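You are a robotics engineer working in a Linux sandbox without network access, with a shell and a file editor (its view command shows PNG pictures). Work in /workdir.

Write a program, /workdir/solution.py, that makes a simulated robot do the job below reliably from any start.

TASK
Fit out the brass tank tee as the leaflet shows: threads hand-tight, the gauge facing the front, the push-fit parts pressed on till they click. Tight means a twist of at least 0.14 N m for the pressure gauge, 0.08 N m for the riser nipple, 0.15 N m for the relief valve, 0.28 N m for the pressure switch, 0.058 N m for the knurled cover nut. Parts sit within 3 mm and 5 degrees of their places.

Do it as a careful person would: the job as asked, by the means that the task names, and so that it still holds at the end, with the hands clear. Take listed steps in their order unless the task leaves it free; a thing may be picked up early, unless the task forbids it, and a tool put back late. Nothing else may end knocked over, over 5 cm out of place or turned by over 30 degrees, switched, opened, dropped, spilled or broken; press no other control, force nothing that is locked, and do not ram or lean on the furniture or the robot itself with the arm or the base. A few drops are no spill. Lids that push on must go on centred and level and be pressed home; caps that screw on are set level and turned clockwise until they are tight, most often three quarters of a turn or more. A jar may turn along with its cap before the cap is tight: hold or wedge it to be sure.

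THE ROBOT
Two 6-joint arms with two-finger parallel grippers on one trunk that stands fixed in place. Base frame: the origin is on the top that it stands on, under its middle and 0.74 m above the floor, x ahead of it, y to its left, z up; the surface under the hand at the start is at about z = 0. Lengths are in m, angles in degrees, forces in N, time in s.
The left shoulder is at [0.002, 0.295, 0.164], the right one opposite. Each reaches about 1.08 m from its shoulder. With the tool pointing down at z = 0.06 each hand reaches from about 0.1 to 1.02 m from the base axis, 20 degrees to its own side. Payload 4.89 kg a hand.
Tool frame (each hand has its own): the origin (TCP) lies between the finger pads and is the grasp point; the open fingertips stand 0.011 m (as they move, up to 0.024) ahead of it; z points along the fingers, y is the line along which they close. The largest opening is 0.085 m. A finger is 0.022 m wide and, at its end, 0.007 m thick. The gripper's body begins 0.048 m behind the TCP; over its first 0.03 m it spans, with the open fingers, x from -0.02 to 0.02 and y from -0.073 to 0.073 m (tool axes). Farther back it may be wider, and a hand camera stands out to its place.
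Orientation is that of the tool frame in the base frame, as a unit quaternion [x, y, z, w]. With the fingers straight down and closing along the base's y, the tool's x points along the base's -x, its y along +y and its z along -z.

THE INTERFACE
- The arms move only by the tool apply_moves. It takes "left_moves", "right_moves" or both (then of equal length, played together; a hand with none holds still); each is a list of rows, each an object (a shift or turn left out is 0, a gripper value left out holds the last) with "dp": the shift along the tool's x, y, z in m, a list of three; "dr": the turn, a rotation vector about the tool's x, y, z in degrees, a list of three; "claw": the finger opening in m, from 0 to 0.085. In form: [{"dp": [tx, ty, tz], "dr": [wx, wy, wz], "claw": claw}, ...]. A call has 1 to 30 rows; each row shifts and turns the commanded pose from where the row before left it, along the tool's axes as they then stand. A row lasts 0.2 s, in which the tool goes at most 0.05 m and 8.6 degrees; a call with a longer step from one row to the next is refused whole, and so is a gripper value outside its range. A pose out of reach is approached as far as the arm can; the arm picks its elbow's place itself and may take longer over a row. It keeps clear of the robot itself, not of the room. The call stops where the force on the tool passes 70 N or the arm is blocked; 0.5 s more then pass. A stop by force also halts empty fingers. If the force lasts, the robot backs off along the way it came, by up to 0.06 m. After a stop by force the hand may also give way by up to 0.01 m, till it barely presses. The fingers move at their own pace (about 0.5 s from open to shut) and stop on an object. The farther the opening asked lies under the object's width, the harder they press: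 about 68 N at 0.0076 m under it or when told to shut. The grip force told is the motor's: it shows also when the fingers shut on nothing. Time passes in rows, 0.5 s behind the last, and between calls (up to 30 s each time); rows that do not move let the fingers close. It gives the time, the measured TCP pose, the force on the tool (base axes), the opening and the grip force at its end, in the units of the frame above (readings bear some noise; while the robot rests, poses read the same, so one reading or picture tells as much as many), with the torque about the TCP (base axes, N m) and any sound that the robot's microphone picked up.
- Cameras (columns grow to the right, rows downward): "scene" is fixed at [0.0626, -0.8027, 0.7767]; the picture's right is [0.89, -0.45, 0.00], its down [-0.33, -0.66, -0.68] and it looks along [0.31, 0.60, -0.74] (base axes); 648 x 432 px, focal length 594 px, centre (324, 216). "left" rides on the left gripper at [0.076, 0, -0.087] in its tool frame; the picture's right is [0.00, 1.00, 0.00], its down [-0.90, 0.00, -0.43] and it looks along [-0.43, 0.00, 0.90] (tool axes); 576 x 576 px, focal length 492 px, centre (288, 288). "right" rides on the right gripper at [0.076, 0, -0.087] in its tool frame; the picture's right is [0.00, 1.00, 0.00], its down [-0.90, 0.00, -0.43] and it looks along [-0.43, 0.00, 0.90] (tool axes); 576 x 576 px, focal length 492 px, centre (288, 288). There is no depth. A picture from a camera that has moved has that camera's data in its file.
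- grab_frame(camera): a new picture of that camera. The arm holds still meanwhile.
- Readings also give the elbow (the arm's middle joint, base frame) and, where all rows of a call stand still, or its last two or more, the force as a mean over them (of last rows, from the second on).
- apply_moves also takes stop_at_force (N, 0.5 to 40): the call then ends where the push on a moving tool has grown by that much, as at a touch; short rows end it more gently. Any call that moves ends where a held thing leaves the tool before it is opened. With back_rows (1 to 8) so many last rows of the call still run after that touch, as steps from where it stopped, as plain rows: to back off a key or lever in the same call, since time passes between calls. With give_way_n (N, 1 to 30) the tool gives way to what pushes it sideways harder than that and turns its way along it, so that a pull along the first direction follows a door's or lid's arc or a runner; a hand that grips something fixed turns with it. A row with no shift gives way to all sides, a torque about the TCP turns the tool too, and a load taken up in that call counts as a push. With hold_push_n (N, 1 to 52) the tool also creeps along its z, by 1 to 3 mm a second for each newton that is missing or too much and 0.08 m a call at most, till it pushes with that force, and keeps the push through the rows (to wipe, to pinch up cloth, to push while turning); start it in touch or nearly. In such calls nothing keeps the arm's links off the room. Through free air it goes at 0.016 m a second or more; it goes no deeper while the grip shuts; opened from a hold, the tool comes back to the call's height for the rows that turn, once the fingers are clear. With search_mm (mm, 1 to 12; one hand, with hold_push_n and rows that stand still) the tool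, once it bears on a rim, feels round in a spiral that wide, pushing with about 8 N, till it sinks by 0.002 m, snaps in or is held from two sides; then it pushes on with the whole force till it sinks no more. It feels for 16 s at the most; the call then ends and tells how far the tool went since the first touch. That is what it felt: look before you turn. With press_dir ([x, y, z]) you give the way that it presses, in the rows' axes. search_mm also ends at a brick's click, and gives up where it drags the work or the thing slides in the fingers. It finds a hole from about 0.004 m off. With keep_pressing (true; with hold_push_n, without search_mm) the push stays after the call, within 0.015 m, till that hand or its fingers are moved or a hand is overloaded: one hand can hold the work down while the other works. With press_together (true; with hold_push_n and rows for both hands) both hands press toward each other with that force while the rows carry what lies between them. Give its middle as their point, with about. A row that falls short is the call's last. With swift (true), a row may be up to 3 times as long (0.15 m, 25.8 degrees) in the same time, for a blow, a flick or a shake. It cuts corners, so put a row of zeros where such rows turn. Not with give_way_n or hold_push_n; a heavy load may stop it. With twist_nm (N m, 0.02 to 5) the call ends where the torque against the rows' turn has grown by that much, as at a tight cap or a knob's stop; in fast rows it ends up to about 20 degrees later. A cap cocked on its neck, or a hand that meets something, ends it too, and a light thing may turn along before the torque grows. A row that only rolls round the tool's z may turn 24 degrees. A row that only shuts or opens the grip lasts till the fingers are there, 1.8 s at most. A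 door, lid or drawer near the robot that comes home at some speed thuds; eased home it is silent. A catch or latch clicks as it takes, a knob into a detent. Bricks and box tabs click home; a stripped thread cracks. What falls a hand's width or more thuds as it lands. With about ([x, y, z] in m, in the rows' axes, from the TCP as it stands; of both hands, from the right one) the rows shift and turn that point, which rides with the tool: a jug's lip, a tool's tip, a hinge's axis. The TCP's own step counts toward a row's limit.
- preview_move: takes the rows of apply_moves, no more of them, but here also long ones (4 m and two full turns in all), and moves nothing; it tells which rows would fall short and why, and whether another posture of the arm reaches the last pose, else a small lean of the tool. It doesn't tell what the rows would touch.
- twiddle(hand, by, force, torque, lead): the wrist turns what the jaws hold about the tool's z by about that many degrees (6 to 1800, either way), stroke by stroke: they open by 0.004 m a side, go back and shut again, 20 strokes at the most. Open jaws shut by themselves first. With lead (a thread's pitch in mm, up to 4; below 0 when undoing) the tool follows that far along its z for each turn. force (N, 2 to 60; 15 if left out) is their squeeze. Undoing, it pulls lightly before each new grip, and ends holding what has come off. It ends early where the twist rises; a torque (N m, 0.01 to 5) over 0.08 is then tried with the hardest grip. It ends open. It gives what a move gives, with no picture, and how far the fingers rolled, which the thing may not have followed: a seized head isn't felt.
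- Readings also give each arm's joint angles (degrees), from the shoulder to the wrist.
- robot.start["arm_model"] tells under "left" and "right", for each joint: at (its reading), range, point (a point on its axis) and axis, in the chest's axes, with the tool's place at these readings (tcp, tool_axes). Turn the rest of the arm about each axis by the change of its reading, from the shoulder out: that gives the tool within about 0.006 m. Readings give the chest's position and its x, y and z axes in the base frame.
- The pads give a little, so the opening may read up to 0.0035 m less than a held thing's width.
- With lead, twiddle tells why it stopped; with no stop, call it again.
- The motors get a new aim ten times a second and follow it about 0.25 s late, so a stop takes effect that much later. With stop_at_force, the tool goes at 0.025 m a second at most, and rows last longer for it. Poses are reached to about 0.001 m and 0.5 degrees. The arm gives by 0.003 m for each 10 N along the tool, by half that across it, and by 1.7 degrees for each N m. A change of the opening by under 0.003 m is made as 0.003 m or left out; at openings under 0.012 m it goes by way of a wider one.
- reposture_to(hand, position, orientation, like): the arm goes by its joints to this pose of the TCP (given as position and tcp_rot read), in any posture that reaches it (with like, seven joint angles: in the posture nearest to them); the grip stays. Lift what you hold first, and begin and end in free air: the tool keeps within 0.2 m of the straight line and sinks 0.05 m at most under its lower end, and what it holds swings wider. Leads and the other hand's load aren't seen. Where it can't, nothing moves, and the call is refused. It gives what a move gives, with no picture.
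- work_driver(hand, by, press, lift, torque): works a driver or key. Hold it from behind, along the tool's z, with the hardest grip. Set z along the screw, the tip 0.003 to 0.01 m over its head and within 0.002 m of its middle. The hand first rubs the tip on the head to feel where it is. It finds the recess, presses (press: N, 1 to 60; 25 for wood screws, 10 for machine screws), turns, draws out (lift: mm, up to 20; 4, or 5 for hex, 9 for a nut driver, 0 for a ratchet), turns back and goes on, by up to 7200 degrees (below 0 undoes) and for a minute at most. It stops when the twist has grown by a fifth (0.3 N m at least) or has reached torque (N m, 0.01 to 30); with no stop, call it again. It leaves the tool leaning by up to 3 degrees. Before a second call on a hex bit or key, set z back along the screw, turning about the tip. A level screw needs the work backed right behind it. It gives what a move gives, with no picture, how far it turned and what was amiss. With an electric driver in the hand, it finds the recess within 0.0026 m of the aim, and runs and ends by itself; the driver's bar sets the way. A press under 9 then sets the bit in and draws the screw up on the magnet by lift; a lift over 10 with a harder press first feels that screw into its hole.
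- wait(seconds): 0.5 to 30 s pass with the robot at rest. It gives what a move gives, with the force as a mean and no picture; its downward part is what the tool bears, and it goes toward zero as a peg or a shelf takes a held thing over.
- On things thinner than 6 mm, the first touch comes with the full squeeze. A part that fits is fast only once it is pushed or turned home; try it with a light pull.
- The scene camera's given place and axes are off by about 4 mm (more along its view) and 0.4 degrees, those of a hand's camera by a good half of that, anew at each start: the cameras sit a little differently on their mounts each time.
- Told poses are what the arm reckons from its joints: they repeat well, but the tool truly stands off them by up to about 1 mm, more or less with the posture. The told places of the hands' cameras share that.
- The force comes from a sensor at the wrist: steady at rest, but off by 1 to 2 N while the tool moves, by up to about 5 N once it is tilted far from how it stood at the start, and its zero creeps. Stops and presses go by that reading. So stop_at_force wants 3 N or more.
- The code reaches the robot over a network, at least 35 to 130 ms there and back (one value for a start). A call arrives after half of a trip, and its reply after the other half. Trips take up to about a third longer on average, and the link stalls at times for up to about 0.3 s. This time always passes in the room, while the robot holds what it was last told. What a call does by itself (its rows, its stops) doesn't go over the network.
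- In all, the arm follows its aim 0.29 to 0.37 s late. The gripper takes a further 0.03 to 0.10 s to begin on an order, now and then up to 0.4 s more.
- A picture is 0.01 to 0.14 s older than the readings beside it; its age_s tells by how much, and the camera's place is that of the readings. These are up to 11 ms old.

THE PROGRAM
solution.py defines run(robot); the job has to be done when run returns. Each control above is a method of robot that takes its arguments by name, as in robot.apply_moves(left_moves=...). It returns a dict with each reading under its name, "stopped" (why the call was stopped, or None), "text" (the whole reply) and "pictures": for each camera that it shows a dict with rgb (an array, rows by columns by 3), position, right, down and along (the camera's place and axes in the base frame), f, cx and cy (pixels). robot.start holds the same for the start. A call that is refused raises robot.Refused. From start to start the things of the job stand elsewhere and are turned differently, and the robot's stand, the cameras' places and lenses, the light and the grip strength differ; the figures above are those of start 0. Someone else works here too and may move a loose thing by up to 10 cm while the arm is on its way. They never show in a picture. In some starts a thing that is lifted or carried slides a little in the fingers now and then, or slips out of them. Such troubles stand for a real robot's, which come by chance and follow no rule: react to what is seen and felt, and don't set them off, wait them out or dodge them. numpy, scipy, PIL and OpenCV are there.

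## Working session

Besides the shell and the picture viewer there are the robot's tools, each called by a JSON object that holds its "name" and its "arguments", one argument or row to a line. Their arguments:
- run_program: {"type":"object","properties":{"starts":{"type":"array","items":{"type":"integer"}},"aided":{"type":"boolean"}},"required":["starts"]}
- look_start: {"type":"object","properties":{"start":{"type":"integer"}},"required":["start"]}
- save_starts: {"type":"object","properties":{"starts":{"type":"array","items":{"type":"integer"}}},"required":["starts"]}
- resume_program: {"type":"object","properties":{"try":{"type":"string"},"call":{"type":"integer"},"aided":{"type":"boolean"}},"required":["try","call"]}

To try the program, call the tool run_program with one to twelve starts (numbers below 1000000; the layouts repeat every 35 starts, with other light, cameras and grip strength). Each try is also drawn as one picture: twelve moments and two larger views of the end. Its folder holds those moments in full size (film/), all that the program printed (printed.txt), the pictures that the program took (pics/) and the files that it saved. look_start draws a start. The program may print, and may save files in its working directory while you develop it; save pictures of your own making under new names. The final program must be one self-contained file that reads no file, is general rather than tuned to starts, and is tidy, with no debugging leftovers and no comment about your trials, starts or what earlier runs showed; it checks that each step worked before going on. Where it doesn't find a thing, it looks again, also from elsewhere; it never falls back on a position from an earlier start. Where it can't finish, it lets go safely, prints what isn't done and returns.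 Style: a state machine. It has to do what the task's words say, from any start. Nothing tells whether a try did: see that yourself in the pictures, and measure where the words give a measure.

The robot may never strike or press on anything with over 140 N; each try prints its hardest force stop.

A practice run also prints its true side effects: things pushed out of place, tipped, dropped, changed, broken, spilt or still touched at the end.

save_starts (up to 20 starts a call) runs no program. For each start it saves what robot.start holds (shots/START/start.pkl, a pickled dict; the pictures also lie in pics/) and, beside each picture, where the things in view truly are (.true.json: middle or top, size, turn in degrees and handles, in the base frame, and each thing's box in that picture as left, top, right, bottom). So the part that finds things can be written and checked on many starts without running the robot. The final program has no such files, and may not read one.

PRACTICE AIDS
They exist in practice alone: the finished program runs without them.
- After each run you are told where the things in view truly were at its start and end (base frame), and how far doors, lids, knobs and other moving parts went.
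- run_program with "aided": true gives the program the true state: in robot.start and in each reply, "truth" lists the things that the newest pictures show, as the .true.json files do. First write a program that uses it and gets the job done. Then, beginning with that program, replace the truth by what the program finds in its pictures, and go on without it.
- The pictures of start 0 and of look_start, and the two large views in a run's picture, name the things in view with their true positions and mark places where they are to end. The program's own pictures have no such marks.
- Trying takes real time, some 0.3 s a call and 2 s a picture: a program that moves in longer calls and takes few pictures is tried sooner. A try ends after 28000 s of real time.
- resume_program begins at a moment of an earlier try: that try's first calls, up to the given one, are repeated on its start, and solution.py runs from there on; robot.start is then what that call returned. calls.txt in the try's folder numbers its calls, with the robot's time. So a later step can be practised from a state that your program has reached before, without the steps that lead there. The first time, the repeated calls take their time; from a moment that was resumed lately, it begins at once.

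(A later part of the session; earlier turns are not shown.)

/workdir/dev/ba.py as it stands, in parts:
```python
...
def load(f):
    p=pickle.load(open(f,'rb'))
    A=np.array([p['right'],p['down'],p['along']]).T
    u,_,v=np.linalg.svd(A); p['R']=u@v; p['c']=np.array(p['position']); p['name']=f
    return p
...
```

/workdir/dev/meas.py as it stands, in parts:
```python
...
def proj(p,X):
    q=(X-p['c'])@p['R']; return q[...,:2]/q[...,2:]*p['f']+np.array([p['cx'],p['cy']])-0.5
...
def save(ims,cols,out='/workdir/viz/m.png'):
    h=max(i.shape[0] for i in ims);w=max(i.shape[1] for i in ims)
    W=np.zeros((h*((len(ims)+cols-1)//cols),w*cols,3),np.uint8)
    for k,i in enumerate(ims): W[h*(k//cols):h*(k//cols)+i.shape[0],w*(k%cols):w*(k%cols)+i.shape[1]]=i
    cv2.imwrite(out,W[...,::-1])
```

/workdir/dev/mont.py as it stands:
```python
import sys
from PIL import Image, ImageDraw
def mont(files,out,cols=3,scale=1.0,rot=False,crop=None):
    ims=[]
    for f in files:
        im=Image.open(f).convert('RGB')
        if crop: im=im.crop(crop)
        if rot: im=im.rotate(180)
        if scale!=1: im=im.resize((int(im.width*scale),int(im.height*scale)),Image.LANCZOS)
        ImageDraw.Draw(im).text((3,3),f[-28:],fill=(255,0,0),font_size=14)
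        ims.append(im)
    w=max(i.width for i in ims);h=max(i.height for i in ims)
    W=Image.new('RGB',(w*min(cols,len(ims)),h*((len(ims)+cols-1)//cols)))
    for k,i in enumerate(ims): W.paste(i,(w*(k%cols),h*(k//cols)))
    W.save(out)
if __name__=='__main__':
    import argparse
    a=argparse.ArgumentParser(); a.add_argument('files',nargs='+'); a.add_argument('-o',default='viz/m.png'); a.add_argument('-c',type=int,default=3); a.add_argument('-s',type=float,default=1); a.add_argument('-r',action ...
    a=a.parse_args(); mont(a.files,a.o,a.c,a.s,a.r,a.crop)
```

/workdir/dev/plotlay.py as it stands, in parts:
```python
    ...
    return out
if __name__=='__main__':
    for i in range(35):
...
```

```bash
cd /workdir; grep -h "commanded pose" runs/0*/log.txt | sed 's/.*| stopped/stopped/' | sed 's/row [0-9]*/row N/' | cut -c1-330 | sort | uniq -c | sort -rn | head; python3 - <<'E'
import pickle
d=pickle.load(open('/workdir/runs/013_start0/v0.pkl','rb')); print(d['last']['text']); print(d['last'].keys())
E
python3 dev/mont.py shots/1/pics/*scene.png shots/5/pics/*scene.png shots/12/pics/*scene.png shots/28/pics/*scene.png shots/30/pics/*scene.png shots/33/pics/*scene.png -c 2 -s 0.9 -o viz/m.png
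```

```text
     15 stopped in row N (left hand): the force on the tool changed by as much as was asked; the commanded pose now lies on the row's line, as far along as th []
     13 stopped in row N (left hand): the torque grew by the amount asked; the commanded pose is now the measured one []
      5 stopped in row N (right hand): the force on the tool changed by as much as was asked; the commanded pose now lies on the row's line, as far along as t []
      1 stopped in row N (right hand): the torque grew by the amount asked; the commanded pose is now the measured one []
      1 stopped in row N (right hand): the held thing left the tool; the commanded pose is now the measured one []
      1 stopped in row N (left hand): the held thing left the tool; the commanded pose is now the measured one ['stops so far: 1, the hardest at 81 N']
      1 stopped in row N (left hand): the force on the tool passed its limit at 81 N (the readings are from after the stop); the commanded pose is now the mea ['stops so far: 1, the hardest at 81 N']
t: 483.7
left_position: [0.3518, 0.2855, 0.1223]
left_tcp_rot: [-0.042, 0.967, 0.011, 0.252]
left_ft_force: [0.9, 0.0, 0.7]
left_mean force: [0.98, -0.05, 0.51]
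left_moment: [-0.03, 0.19, 0.02]
left_grip_width: 0.0
left_grasp_force: 54.8
left_joint angles: [3.4, -29.2, 0.0, 158.8, 158.6, 94.1, 7.4]
left_elbow: [-0.147, 0.4251, 0.535]
right_position: [0.399, -0.5005, 0.3307]
right_tcp_rot: [0.0, 1.0, -0.001, 0.001]
right_ft_force: [0.1, 0.4, -0.2]
right_mean force: [0.18, 0.46, -0.09]
right_moment: [-0.06, 0.03, 0.0]
right_grip_width: 0.04
right_grasp_force: 0.1
right_joint angles: [-36.0, -23.7, 0.0, 110.8, 87.3, 90.0, -36.0]
right_elbow: [-0.074, -0.314, 0.5528]
left joints allow a turn about the tool's z of: [180.0, -160.0]
chest position: [-0.0001, -0.0003, 0.164]
chest axes: [[1.0, 0.0, 0.0], [0.0, 1.0, 0.0], [0.0, 0.0, 1.0]]
dict_keys(['stopped', 'text', 't', 'left_position', 'left_tcp_rot', 'left_ft_force', 'left_mean force', 'left_moment', 'left_grip_width', 'left_grasp_force', 'left_joint angles', 'left_elbow', 'right_position', 'right_tcp_rot', 'right_ft_force', 'right_mean force', 'right_moment', 'right_grip_width', 'right_grasp_force', 'right_joint angles', 'right_elbow', "left joints allow a turn about the tool's z of", 'chest position', 'chest axes', 'truth'])
```

View /workdir/viz/m.png

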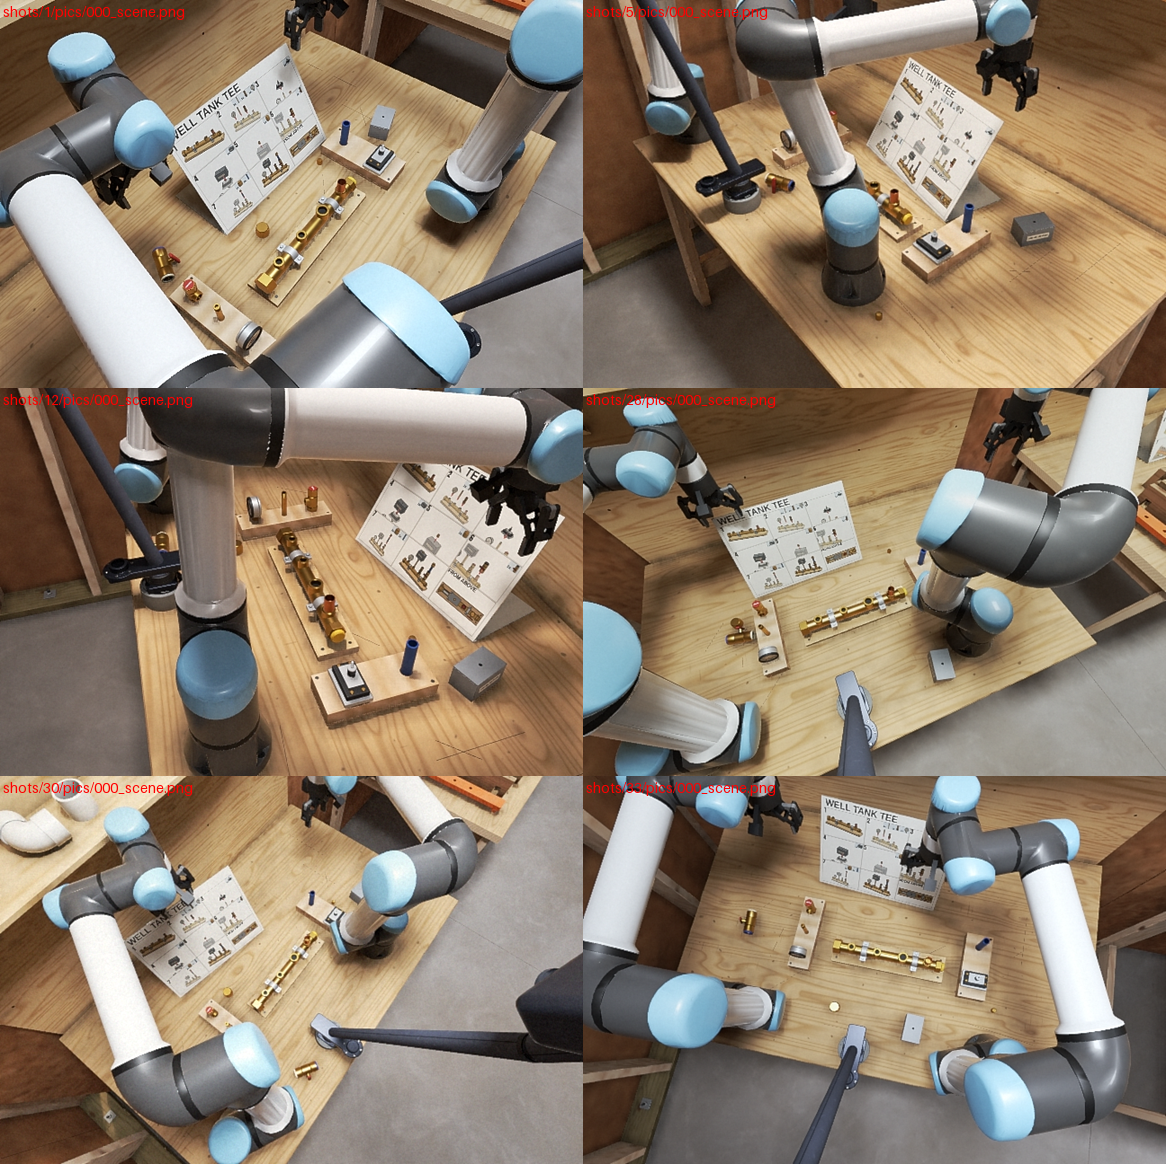

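```bash
cd /workdir; cat > /tmp/a.py <<'E'
import pickle, numpy as np, cv2
np.set_printoptions(precision=3, suppress=True)
def P(i): return pickle.load(open(f'shots/{i}/start.pkl','rb'))['pictures']['scene']
def ray(p,u,v):
    d=np.array(p['along'])+np.array(p['right'])*(u-p['cx'])/p['f']+np.array(p['down'])*(v-p['cy'])/p['f']; return np.array(p['position']),d/np.linalg.norm(d)
def tri(obs):
    A=np.zeros((3,3));b=np.zeros(3)
    for i,u,v in obs:
        c,d=ray(P(i),u,v);M=np.eye(3)-np.outer(d,d);A+=M;b+=M@c
    return np.linalg.solve(A,b)
b=tri([(30,363,282),(33,302,293),(5,171,194),(12,170,190),(28,300,345)]);print('pole base',b)
N=[]
for i,a,c in [(30,(361,280),(600,299)),(33,(302,293),(252,427)),(5,(171,194),(63,0)),(12,(170,190),(62,0)),(28,(300,345),(312,430))]:
    n=np.cross(ray(P(i),*a)[1],ray(P(i),*c)[1]);N.append(n/np.linalg.norm(n))
d=np.linalg.svd(np.array(N))[2][-1];d*=np.sign(d[2]);print('dir',d,np.linalg.svd(np.array(N))[1])
def on(i,u,v,z=0):
    c,d=ray(P(i),u,v);return c+d*(z-c[2])/d[2]
print('table corners',on(33,(655-583)/.9,(1020-776)/.9),on(33,(1100-583)/.9,(865-776)/.9),on(33,(718-583)/.9,(835-776)/.9),on(28,(1095-583)/.9,(632-388)/.9),on(5,(633-583)/.9,142/.9),on(5,(1165-583)/.9,240/.9))
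c,dd=ray(P(30),600,299); 
A=np.c_[dd,-d]; t=np.linalg.lstsq(A,b-c,rcond=None)[0]; print('pole top',b+t[1]*d)
for i in range(35): print(i,np.array(P(i)['position']),end=' ')
E
python3 /tmp/a.py; python3 dev/mont.py shots/{3,7,9,14,17,21,24,26,31}/pics/*scene.png -c 3 -s 0.62 -o viz/m.png
```

```text
pole base [0.01  0.003 0.106]
dir [-0.243 -0.003  0.97 ] [1.657 1.501 0.027]
table corners [-0.042  0.673  0.   ] [ 0.82  -0.742  0.   ] [0.659 0.666 0.   ] [-0.087 -0.835  0.   ] [-0.118  0.515  0.   ] [ 0.765 -0.81   0.   ]
pole top [-0.154  0.001  0.762]
0 [ 0.063 -0.803  0.777] 1 [0.042 0.384 0.95 ] 2 [ 0.132 -0.876  0.743] 3 [-0.106 -0.016  0.837] 4 [-0.102 -0.024  0.843] 5 [-0.443 -1.1    0.95 ] 6 [0.088 0.654 0.618] 7 [ 0.034 -0.035  1.093] 8 [ 0.043 -1.197  0.692] 9 [0.137 0.689 0.5  ] 10 [-0.389 -0.939  0.747] 11 [0.061 0.036 1.2  ] 12 [ 0.024 -0.897  0.79 ] 13 [ 0.259 -0.98   0.703] 14 [ 0.035 -0.284  1.127] 15 [-0.043 -0.791  0.735] 16 [-0.038 -1.216  0.609] 17 [-0.034  0.119  1.112] 18 [-0.18  -0.021  1.433] 19 [0.096 0.001 1.089] 20 [-0.039 -0.941  0.736] 21 [-0.046 -0.8    0.682] 22 [0.096 0.673 0.645] 23 [0.102 0.715 0.694] 24 [0.07  0.081 1.123] 25 [-0.02   0.1    1.211] 26 [-0.07  -0.932  0.602] 27 [-0.097 -0.017  0.844] 28 [-0.097 -0.025  0.847] 29 [ 0.056 -1.047  0.431] 30 [0.047 0.179 1.091] 31 [-0.078 -0.159  1.103] 32 [-0.062 -0.813  0.652] 33 [ 0.041 -0.057  1.139] 34 [ 0.062 -0.972  0.399] 
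```

View /workdir/viz/m.png

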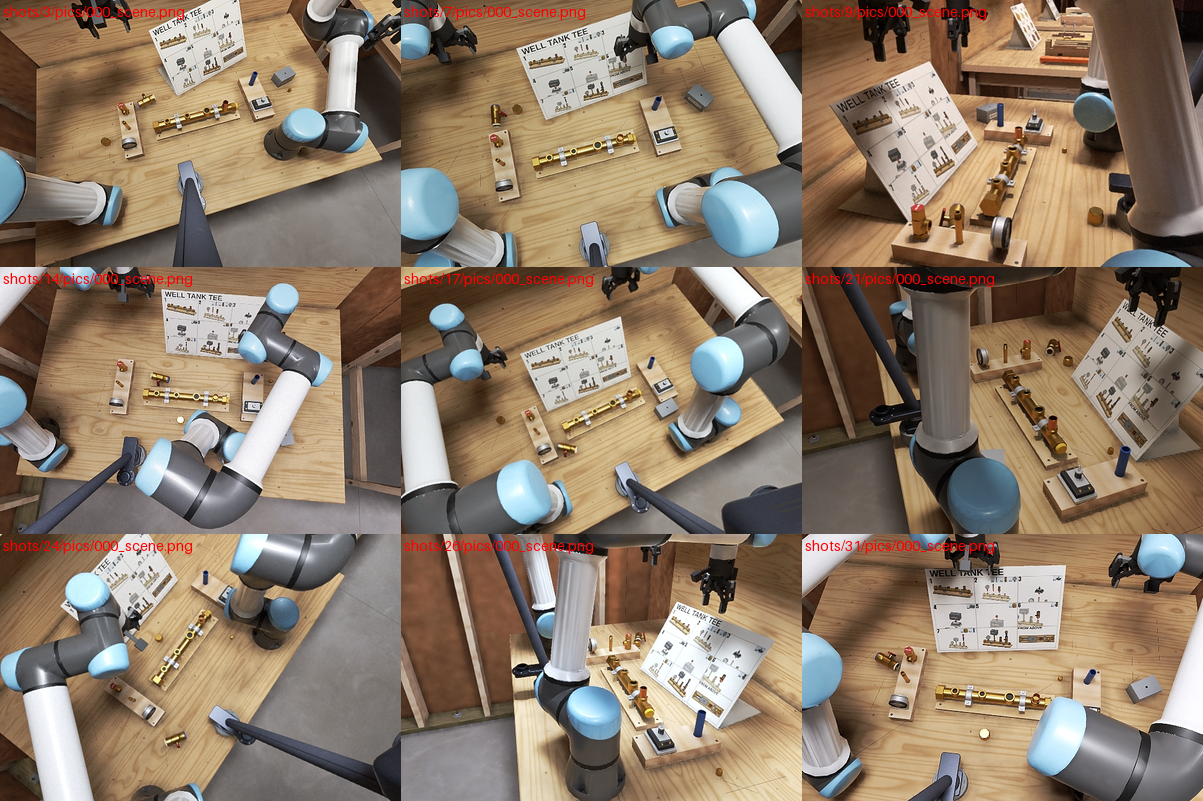

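```bash
mkdir -p /workdir/src; cd /workdir; cat > src/a_geom.py <<'E'
from dataclasses import dataclass, field
from itertools import product

import cv2
import numpy as np
from scipy import ndimage
from scipy.spatial.transform import Rotation


# ---------------------------------------------------------------- poses and solids

X, Y, Z = np.eye(3)
DOWN = np.diag([-1.0, 1.0, -1.0, 1.0])


class Setback(Exception):
    """A step did not work; the state machine decides what to try next."""


def shift(x=0.0, y=0.0, z=0.0):
    pose = np.eye(4)
    pose[:3, 3] = x, y, z
    return pose


def turn(axis, degrees):
    pose = np.eye(4)
    pose[:3, :3] = cv2.Rodrigues(np.radians(degrees) * np.asarray(axis, float))[0]
    return pose


def inverse(pose):
    return np.linalg.inv(pose)


def apply(pose, points):
    return np.asarray(points) @ pose[:3, :3].T + pose[:3, 3]


def unit(vectors):
    return vectors / np.maximum(np.linalg.norm(vectors, axis=-1, keepdims=True), 1e-12)


def rotation_vector(pose):
    return Rotation.from_matrix(pose[:3, :3]).as_rotvec(degrees=True)


def heading(pose):
    """Turn of a pose about the vertical, in degrees."""
    return np.degrees(np.arctan2(-pose[0, 1], pose[1, 1]))


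def wrap(degrees, period=360.0):
    return (degrees + period / 2) % period - period / 2


def between(start, end, stride, sweep):
    """Poses along the straight way from start (left out) to end."""
    way, spin = end[:3, 3] - start[:3, 3], rotation_vector(inverse(start) @ end)
    count = max(1, int(np.ceil(max(np.linalg.norm(way) / stride, np.linalg.norm(spin) / sweep))))
    return np.array([shift(*way * k) @ start @ turn(spin, k) for k in np.arange(1, count + 1) / count])


@dataclass(frozen=True)
class Solid:
    """A box, or a cylinder about its own z. Only sharp solids give edges to fit."""
    colour: str
    round: bool
    pose: np.ndarray
    half: np.ndarray
    sharp: bool = True


def block(colour, xs, ys, zs, sharp=True):
    """A box from its spans in mm; a single number is a centred length."""
    spans = np.array([s if isinstance(s, tuple) else (-s / 2, s / 2) for s in (xs, ys, zs)]) / 1000
    return Solid(colour, False, shift(*spans.mean(1)), np.ptp(spans, axis=1) / 2, sharp)


def drum(colour, width, span, axis='z', at=(0, 0, 0), sharp=True):
    """A cylinder from its diameter and its span along an axis, in mm."""
    lying = {'x': turn(Y, 90), 'y': turn(X, -90), 'z': np.eye(4)}[axis]
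    pose = shift(*np.divide(at, 1000)) @ lying @ shift(z=sum(span) / 2000)
    return Solid(colour, True, pose, np.array([width, width, span[1] - span[0]]) / 2000, sharp)


class Shape:
    """Solids in one frame, with distance and line-of-sight queries."""

    def __init__(self, solids):
        self.solids = list(solids)
        self.inward = np.array([inverse(s.pose) for s in self.solids])
        self.half = np.array([s.half for s in self.solids])
        self.round = np.array([s.round for s in self.solids])

    def placed(self, pose):
        return [Solid(s.colour, s.round, pose @ s.pose, s.half, s.sharp) for s in self.solids]

    def local(self, points):
        return points @ self.inward[:, :3, :3].transpose(0, 2, 1) + self.inward[:, None, :3, 3]

    def distances(self, points):
        """Signed distance from every solid (rows) to every point (columns)."""
        local = np.abs(self.local(points))
        local[self.round, :, :2] = np.linalg.norm(local[self.round, :, :2], axis=2, keepdims=True) * [1, 0]
        beyond = local - self.half[:, None]
        return np.linalg.norm(np.maximum(beyond, 0), axis=2) + np.minimum(beyond.max(2), 0)

    def hits(self, eye, rays, shrink=0.0):
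        """Where each ray enters each solid, in ray lengths; inf where it misses."""
        start = self.local(eye[None])
        way = rays @ self.inward[:, :3, :3].transpose(0, 2, 1) + 1e-12
        half = np.maximum(self.half - shrink, 1e-6)[:, None]
        enter, leave = (-np.sign(way) * half - start) / way, (np.sign(way) * half - start) / way
        start, way, radius = start[self.round, :, :2], way[self.round, :, :2], half[self.round, :, 0]
        a, b, c = (way ** 2).sum(2), (start * way).sum(2), (start ** 2).sum(2) - radius ** 2
        square = b * b - a * c
        root = np.where(square > 0, np.sqrt(np.abs(square)), -1.0)
        enter[self.round, :, 0], leave[self.round, :, 0] = (-b - root) / a, (-b + root) / a
        enter, leave = enter.max(2), leave.min(2)
        return np.where((enter < leave) & (leave > 0), enter, np.inf)

    def in_sight(self, eye, points, shrink=0.0004):
        return self.hits(eye, points - eye, shrink).min(0) > 1
E
cat > src/c_arm.py <<'E'


# ---------------------------------------------------------------- the arms

CAMERA_MOUNT = np.array([[0, -0.9023, -0.4312, 0.076], [1, 0, 0, 0], [0, -0.4312, 0.9023, -0.087], [0, 0, 0, 1]])
JOINT_RANGE = np.array([[-165, -90, 8, -60, -75, -171], [165, 105, 152, 265, 75, 171]])


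def fingertip(opening):
    """How far the fingertips stand ahead of the TCP."""
    return 0.024 - 0.013 * (opening / 0.085) ** 2.6


def gripper_balls(opening):
    """Balls (x, y, z, radius) that fill the gripper and its camera, in the tool frame."""
    tip, side = fingertip(opening), opening / 2
    finger = [(x, side + 0.0038, tip - z, 0.0042) for x in (-0.007, 0.007) for z in (0.004, 0.012)]
    finger += [(x, side + 0.007, tip - z, 0.0075) for x in (-0.005, 0.005) for z in (0.021, 0.033)]
    finger += [(0, side + 0.012, tip - 0.046, 0.014), (0, side / 2 + 0.034, -0.046, 0.016), (0, side / 2 + 0.034, -0.07, 0.02)]
    body = [(0, 0, -0.074, 0.028), (0, 0, -0.1, 0.042), (0, 0, -0.135, 0.042), (0.05, 0, -0.12, 0.022), (0.082, 0, -0.103, 0.028)]
    return np.array(finger + [(x, -y, z, r) for x, y, z, r in finger] + body)


class Arm:
    """Closed-form kinematics in the elbow-up posture.

    The joints are pan, shoulder, elbow, wrist pitch, sideways lean and roll, in degrees.
    """

    # Per link: radius and number of balls; column, shoulder, upper arm, elbow, forearm, three wrist links.
    LINKS = [(0.066, 4), (0.062, 4), (0.052, 9), (0.06, 4), (0.042, 10), (0.044, 5), (0.044, 4), (0.044, 5)]

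    def __init__(self, model, chest):
        point, axis = np.array(model['point']), np.array(model['axis'])
        self.foot = point[0] + chest
        self.side = axis[0, 2]
        across = (point - point[0]) @ axis[1]
        flat = point - np.outer(across, axis[1])
        self.shoulder_offset, self.elbow_offset, self.wrist_offset = across[[1, 3, 5]]
        self.upper, self.fore = np.linalg.norm(flat[3] - flat[1]), np.linalg.norm(flat[4] - flat[3])
        self.wrist = abs((point[6] - point[5]) @ axis[5])
        self.tool = abs((model['tcp'] - point[5]) @ axis[6])
        self.radii = np.concatenate([[radius] * count for radius, count in self.LINKS])
        self.link = np.repeat(np.arange(len(self.LINKS)), [count for _, count in self.LINKS])

    def joints(self, reading):
        pan, shoulder, _, elbow, pitch, lean, roll = reading
        return np.array([self.side * pan, shoulder, elbow, pitch, self.side * (90 - lean), self.side * roll])

    def forward(self, joints):
        """Tool poses and the centres of the links' balls for rows of joints."""
        pan, shoulder, elbow, pitch, lean, roll = np.radians(np.atleast_2d(joints)).T[:, :, None]
        out, across = np.cos(pan) * X + np.sin(pan) * Y, np.cos(pan) * Y - np.sin(pan) * X

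        def along(angle):
            return np.sin(angle) * out + np.cos(angle) * Z

        bend = self.foot + self.upper * along(shoulder)
        knuckle = bend + self.fore * along(shoulder + elbow)
        ahead = along(shoulder + elbow - pitch + np.pi / 2)
        z = np.cos(lean) * along(shoulder + elbow - pitch + np.pi) + np.sin(lean) * across
        x = -np.cos(roll) * ahead - np.sin(roll) * np.cross(z, ahead)
        outer, inner, hand = (across * d for d in (self.shoulder_offset, self.elbow_offset, self.wrist_offset))
        centre = knuckle + hand + self.wrist * ahead
        poses = np.tile(np.eye(4), (len(x), 1, 1))
        poses[:, :3] = np.stack([x, np.cross(z, x), z, centre + self.tool * z], axis=2)
        foot = self.foot + 0 * out
        ends = [(foot - 0.14 * Z, foot + 0.02 * Z), (foot + 0.3 * outer, foot + 1.14 * outer), (foot + outer, bend + outer),
                (bend + 0.2 * outer, bend + 1.1 * outer), (bend + inner, knuckle + inner), (knuckle - 0.1 * hand, knuckle + hand),
                (knuckle + hand - 0.015 * ahead, centre + 0.01 * ahead), (centre - 0.02 * z, centre + 0.09 * z)]
        return poses, np.concatenate([np.linspace(a, b, n, axis=1) for (a, b), (_, n) in zip(ends, self.LINKS)], axis=1)

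    def solve(self, poses):
        """Joints for each pose; NaN where it is out of reach."""
        poses = np.reshape(poses, (-1, 4, 4))
        x, z = poses[:, :3, 0], poses[:, :3, 2]
        centre = poses[:, :3, 3] - self.tool * z - self.foot
        with np.errstate(invalid='ignore'):
            pan = np.arctan2(centre[:, 1], centre[:, 0]) - np.arcsin(self.wrist_offset / np.hypot(*centre[:, :2].T))
            out, across = np.c_[np.cos(pan), np.sin(pan), 0 * pan], np.c_[-np.sin(pan), np.cos(pan), 0 * pan]
            ahead = unit(np.cross(z, across))
            knuckle = centre - self.wrist * ahead
            reach, height = (knuckle * out).sum(1), knuckle[:, 2]
            elbow = np.arccos((reach ** 2 + height ** 2 - self.upper ** 2 - self.fore ** 2) / (2 * self.upper * self.fore))
        shoulder = np.arctan2(reach, height) - np.arctan2(self.fore * np.sin(elbow), self.upper + self.fore * np.cos(elbow))
        pitch = shoulder + elbow + np.arctan2(ahead[:, 2], (ahead * out).sum(1))
        lean = np.arcsin(np.clip((z * across).sum(1), -1, 1))
        roll = np.arctan2(-(x * np.cross(z, ahead)).sum(1), -(x * ahead).sum(1))
        joints = np.degrees(np.c_[pan, shoulder, elbow, pitch, lean, roll])
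        joints[:, 0] = wrap(joints[:, 0])
        joints[~((joints >= JOINT_RANGE[0]) & (joints <= JOINT_RANGE[1])).all(1)] = np.nan
        return joints
E
cat > /tmp/t.py <<'E'
exec(open('/workdir/src/a_geom.py').read()); exec(open('/workdir/src/c_arm.py').read())
import pickle,glob
np.set_printoptions(precision=4, suppress=True, linewidth=160)
s=pickle.load(open('/workdir/shots/0/start.pkl','rb'))
A={h:Arm(s['arm_model'][h],np.array(s['chest position'])) for h in('left','right')}
print({k:v for k,v in vars(A['left']).items() if k not in('radii','link')})
for f in glob.glob('/workdir/runs/013_start0/*.pkl')[:7]+['/workdir/runs/013_start0/v1.pkl']:
    L=pickle.load(open(f,'rb'))['last']
    for h in A:
        q=A[h].joints(L[h+'_joint angles']);T=A[h].forward(q)[0][0]
        M=shift(*L[h+'_position']);M[:3,:3]=Rotation.from_quat(L[h+'_tcp_rot']).as_matrix()
        print(h,(T-M)[:3,3]*1000,rotation_vector(inverse(M)@T),np.abs(A[h].solve(M)[0]-q).max().round(2))
print([ (w,round(fingertip(w),4)) for w in (0,.02,.04,.06,.085)])
E
python3 /tmp/t.py
```

```text
{'foot': array([0.0599, 0.4197, 0.164 ]), 'side': np.float64(-1.0), 'shoulder_offset': np.float64(-0.13800102000000003), 'elbow_offset': np.float64(-0.007052469999999995), 'wrist_offset': np.float64(-0.13406190999999995), 'upper': np.float64(0.4250870914982912), 'fore': np.float64(0.39197658655060613), 'wrist': np.float64(0.09997958000000001), 'tool': np.float64(0.24199682)}
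left [-0.4749 -0.6241 -0.1571] [-0.042  -0.0474 -0.0622] nan
right [-0.15   -0.0431  0.1563] [0.     0.     0.0221] 0.03
left [-0.4494 -0.8232 -0.1024] [-0.0136 -0.0155  0.1145] 0.14
right [-0.229  -0.4574  0.6049] [ 0.0029 -0.0472  0.1   ] 0.11
left [-0.3749 -0.6241 -0.0571] [-0.042  -0.0474 -0.0622] nan
right [ 0.2189 -0.3293  0.04  ] [0.0033 0.0213 0.064 ] 0.06
left [-0.4749 -0.7241 -0.1571] [-0.0431 -0.0504  0.0997] nan
right [ 0.1517 -0.1954 -0.0026] [-0.0214  0.0028  0.0222] 0.05
left [-0.4749 -0.6241 -0.1571] [-0.042  -0.0474 -0.0622] nan
right [-0.183  -0.1145 -0.1045] [ 0.1088 -0.0397 -0.041 ] 0.16
left [-0.2445 -0.0932  0.2702] [-0.0117 -0.0504 -0.0837] nan
right [-0.229  -0.3574  0.6049] [ 0.003  -0.0472  0.    ] 0.09
left [-0.4749 -0.6241 -0.2571] [-0.042  -0.0474 -0.0622] nan
right [-0.2932 -0.0622 -0.2383] [-0.1056  0.0452 -0.012 ] 0.09
left [-0.1714 -0.275   0.1621] [0.0219 0.069  0.0605] 0.08
right [-0.4429 -0.1293 -0.2541] [-0.0558  0.0337  0.    ] 0.08
[(0, 0.024), (0.02, 0.0237), (0.04, 0.0222), (0.06, 0.0187), (0.085, 0.011)]
```

```bash
cd /workdir; ls runs/005_start0/*.pkl | xargs -n1 basename | tr '\n' ' '; D=runs/005_start0; python3 dev/mont.py $D/L{0,2,4,6}.png $D/R{0,3}.png $D/V{1,3}.png $D/T1.png -r -c 3 -s 0.72 -o viz/m.png; cat dev/meas.py
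```

```text
C0.pkl C1.pkl L0.pkl L1.pkl L2.pkl L3.pkl L4.pkl L5.pkl L6.pkl L7.pkl L8.pkl R0.pkl R1.pkl R2.pkl R3.pkl R4.pkl R5.pkl R6.pkl R7.pkl T0a.pkl T0b.pkl T0c.pkl T0d.pkl T1a.pkl T1b.pkl T1c.pkl T1d.pkl T2a.pkl T2b.pkl T2d.pkl U0a.pkl U0b.pkl U0d.pkl U1a.pkl U1b.pkl U1d.pkl U2a.pkl U2b.pkl U2d.pkl V0.pkl V1.pkl V2.pkl V3.pkl V4.pkl V5.pkl import pickle,cv2,numpy as np
from scipy.spatial.transform import Rotation as Rot
from ba import load
CAL=pickle.load(open('/workdir/dev/cal0.pkl','rb'))
def L(n,d='runs/005_start0/',x=None):
    p=load('/workdir/'+d+n+'.pkl')
    if x is None: x=CAL['left'] if n[0] in 'LVCT' else np.array([-0.15,0.13,-0.25,-0.2,0,0])
    p['c']=p['c']+p['R']@(x[3:6]/1000); p['R']=p['R']@Rot.from_rotvec(x[:3],degrees=True).as_matrix(); return p
def proj(p,X):
    q=(X-p['c'])@p['R']; return q[...,:2]/q[...,2:]*p['f']+np.array([p['cx'],p['cy']])-0.5
def ortho(p,o,u,v,w,h,s=6,grid=10,gam=0.7):
    """plane through o; u right, v up; w,h half extents in mm"""
    o=np.array(o,float);u=np.array(u,float);v=np.array(v,float)
    a,b=np.meshgrid((np.arange(2*w*s)-w*s)/s,-(np.arange(2*h*s)-h*s)/s)
    uv=proj(p,o+a[...,None]*u/1000+b[...,None]*v/1000).astype(np.float32)
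    im=cv2.remap(p['rgb'],uv[...,0],uv[...,1],cv2.INTER_CUBIC); im=(255*(im/255.)**gam).astype(np.uint8)
    ov=im.copy()
    for k in range(-(w//grid)*grid,w+1,grid):
        cv2.line(ov,((k+w)*s,0),((k+w)*s,2*h*s),(0,255,255),1); cv2.putText(im,str(k),((k+w)*s+2,12),0,0.4,(255,255,255))
    for k in range(-(h//grid)*grid,h+1,grid):
        cv2.line(ov,(0,(h-k)*s),(2*w*s,(h-k)*s),(0,255,255),1); cv2.putText(im,str(k),(2,(h-k)*s-2),0,0.4,(255,255,255))
    return cv2.addWeighted(im,0.7,ov,0.3,0)
def save(ims,cols,out='/workdir/viz/m.png'):
    h=max(i.shape[0] for i in ims);w=max(i.shape[1] for i in ims)
    W=np.zeros((h*((len(ims)+cols-1)//cols),w*cols,3),np.uint8)
    for k,i in enumerate(ims): W[h*(k//cols):h*(k//cols)+i.shape[0],w*(k%cols):w*(k%cols)+i.shape[1]]=i
    cv2.imwrite(out,W[...,::-1])Traceback (most recent call last):
  File "/workdir/dev/mont.py", line 19, in <module>
    a=a.parse_args(); mont(a.files,a.o,a.c,a.s,a.r,a.crop)
                      ~~~~^^^^^^^^^^^^^^^^^^^^^^^^^^^^^^^^
  File "/workdir/dev/mont.py", line 6, in mont
    im=Image.open(f).convert('RGB')
       ~~~~~~~~~~^^^
    fp = builtins.open(filename, "rb")
FileNotFoundError: [Errno 2] No such file or directory: 'runs/005_start0/T1.png'
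```

View /workdir/viz/m.png

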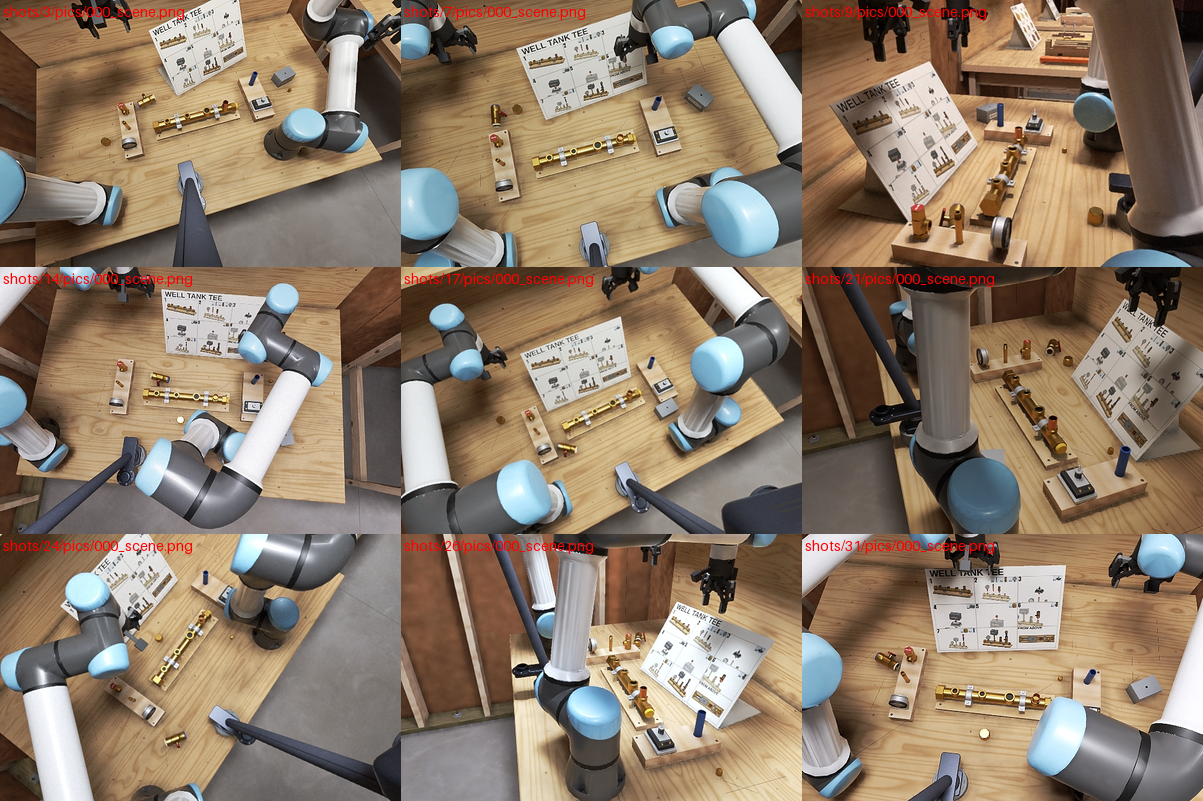

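```bash
cd /workdir; cat >> src/a_geom.py <<'E'

    def outline(self, eye, spacing):
        """Points and directions along the edges and silhouettes that are in sight from eye."""
        points, ways = [], []
        for solid, seen_from in zip(self.solids, self.local(eye[None])[:, 0]):
            if not solid.sharp:
                continue
            half = solid.half
            if solid.round:
                angle = np.linspace(0, 2 * np.pi, max(12, int(2 * np.pi * half[0] / spacing)), endpoint=False)
                rim = np.c_[np.cos(angle), np.sin(angle), 0 * angle]
                pieces = [(rim * half + end * half * Z, np.cross(Z, rim)) for end in (-1, 1)]
                spread = np.arccos(min(1.0, half[0] / max(np.hypot(*seen_from[:2]), 1e-9)))
                flanks = np.arctan2(seen_from[1], seen_from[0]) + np.array([-spread, spread])
                lines = [(np.cos(a) * X + np.sin(a) * Y, 2) for a in flanks]
            else:
                pieces = []
                lines = [(np.roll([0, a, b], k), k) for k in range(3) for a, b in product((-1, 1), repeat=2)]
            for middle, k in lines:
                count = int(2 * half[k] / spacing)
                spots = (2 * np.arange(count)[:, None] + 1 - count) / max(count, 1) * np.eye(3)[k]
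                pieces.append(((middle + spots) * half, np.tile(np.eye(3)[k], (count, 1))))
            points += [apply(solid.pose, p) for p, _ in pieces]
            ways += [w @ solid.pose[:3, :3].T for _, w in pieces]
        points, ways = np.concatenate(points), np.concatenate(ways)
        seen = self.in_sight(eye, points)
        return points[seen], ways[seen]
E
cat > src/b_parts.py <<'E'


# ---------------------------------------------------------------- what the kit looks like (mm)

def screws(top, *places):
    return [drum('grey', 7.5, (top - 1, top + 0.5), at=(x, y, 0)) for x, y in places]


def port(y, bore, boss):
    return [drum('brass', boss, (55, 78), at=(0, y, 0)), drum('dark', bore, (77, 78.5), at=(0, y, 0))]


SHAPES = {
    'tee': Shape([
        block('wood', 90, 370, (0, 12)), drum('brass', 34, (-150, 150), 'y', (0, 0, 50)),
        *port(125, 13.8, 25), *port(40, 13.8, 25), *port(-45, 21.4, 34),
        drum('copper', 22.2, (60, 107), at=(0, -125, 0)), drum('dark', 20, (106, 107.5), at=(0, -125, 0)),
        *screws(12, *product((-35, 35), (-175, 175)))]),
    'left rack': Shape([block('wood', 210, 55, (0, 36))]),
    'right rack': Shape([block('wood', 210, 80, (0, 36))]),
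    'gauge': Shape([
        drum('steel', 52, (-6, 11.5), 'x', (0, 0, 49)), drum('dark', 54, (-11.5, -6), 'x', (0, 0, 49)),
        block('brass', 14, 14, (12, 24)), drum('brass', 13, (0, 12))]),
    'nipple': Shape([drum('brass', 13.5, (0, 102))]),
    'relief': Shape([
        drum('brass', 21, (0, 14)), drum('brass', 27, (14, 55)), drum('brass', 27, (55, 73)), drum('red', 23, (73, 75)),
        drum('brass', 26, (-26, 0), 'x', (0, 0, 35))]),
    'switch': Shape([
        block('steel', 56, 86, (20, 23)), block('dark', 46, 76, (23, 45)), block('steel', 30, 50, (45, 52)),
        drum('steel', 5, (52, 88)), drum('steel', 20, (0, 20))]),
    'cover': Shape([block('grey', 56, 86, (0, 52)), drum('dark', 7, (51, 52.3))]),
    'nut': Shape([drum('brass', 16, (0, 16))]),
    'valve': Shape([
        drum('white', 30, (0, 4)), drum('brass', 34, (4, 78)), drum('blue', 30, (78, 82)),
        drum('brass', 10, (-29, 0), 'x', (0, 0, 41)), block('red', (-35, -29), 48, (35, 47))]),
    'pipe': Shape([drum('blue', 22, (0, 110))]),
    'cap': Shape([drum('white', 30, (0, 4)), drum('brass', 34, (4, 31))]),
}
E
cat > dev/ov.py <<'E'
import sys,pickle; sys.path.insert(0,'/workdir/dev')
for f in('a_geom','b_parts'): exec(open(f'/workdir/src/{f}.py').read())
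import meas
POSES={'tee':shift(.317,-.2,0),'left rack':shift(.3468,.09,0),'right rack':shift(.35,-.49,0),'gauge':shift(.2668,.09,.029),'nipple':shift(.3468,.09,.006),'relief':shift(.4268,.09,.029),
 'switch':shift(.2968,-.49,.020),'pipe':shift(.4115,-.49,.006),'cover':shift(.445,-.39,0)@turn(Z,112),'nut':shift(.497,-.492,0),'cap':shift(.136,-.108,0),
 'valve':shift(.4216,.2906,.017)@turn(Z,5)@turn(X,12)@turn(Y,-90)@turn(Z,-90)@shift(z=-.041)}
def crop(n,name,pad=25,size=400,gam=0.7,names=None):
    p=meas.L(n); S=Shape(SHAPES[name].placed(POSES[name])); uv=meas.proj(p,S.outline(p['c'],0.001)[0])
    lo,hi=np.clip(uv.min(0)-pad,0,576),np.clip(uv.max(0)+pad,0,576); c=(lo+hi)/2; h=(hi-lo).max()/2; k=size/2/h
    M=np.array([[-k,0,size/2+k*c[0]],[0,-k,size/2+k*c[1]]])
    im=cv2.warpAffine((255*(p['rgb']/255.)**gam).astype(np.uint8),M,(size,size),flags=cv2.INTER_CUBIC)
    if names: S=Shape(sum([SHAPES[m].placed(POSES[m]) for m in names],[])); uv=meas.proj(p,S.outline(p['c'],0.002)[0])
    for u in uv@M[:,:2].T+M[:,2]:
        if 0<=u.min() and u.max()<size-1: im[int(u[1]+.5),int(u[0]+.5)]=(0,255,255)
    cv2.putText(im,n,(3,14),0,0.5,(255,0,255)); return im
if __name__=='__main__':
    size=int(sys.argv[1]); cols=int(sys.argv[2])
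    meas.save([crop(a.split(':')[0],a.split(':')[1].replace('_',' '),size=size) for a in sys.argv[3:]],cols)
E
python3 dev/ov.py 400 3 L0:left_rack L4:left_rack L8:left_rack R0:right_rack R3:right_rack R6:right_rack V1:valve V3:valve C0:cap
```

```text
(no output)
```

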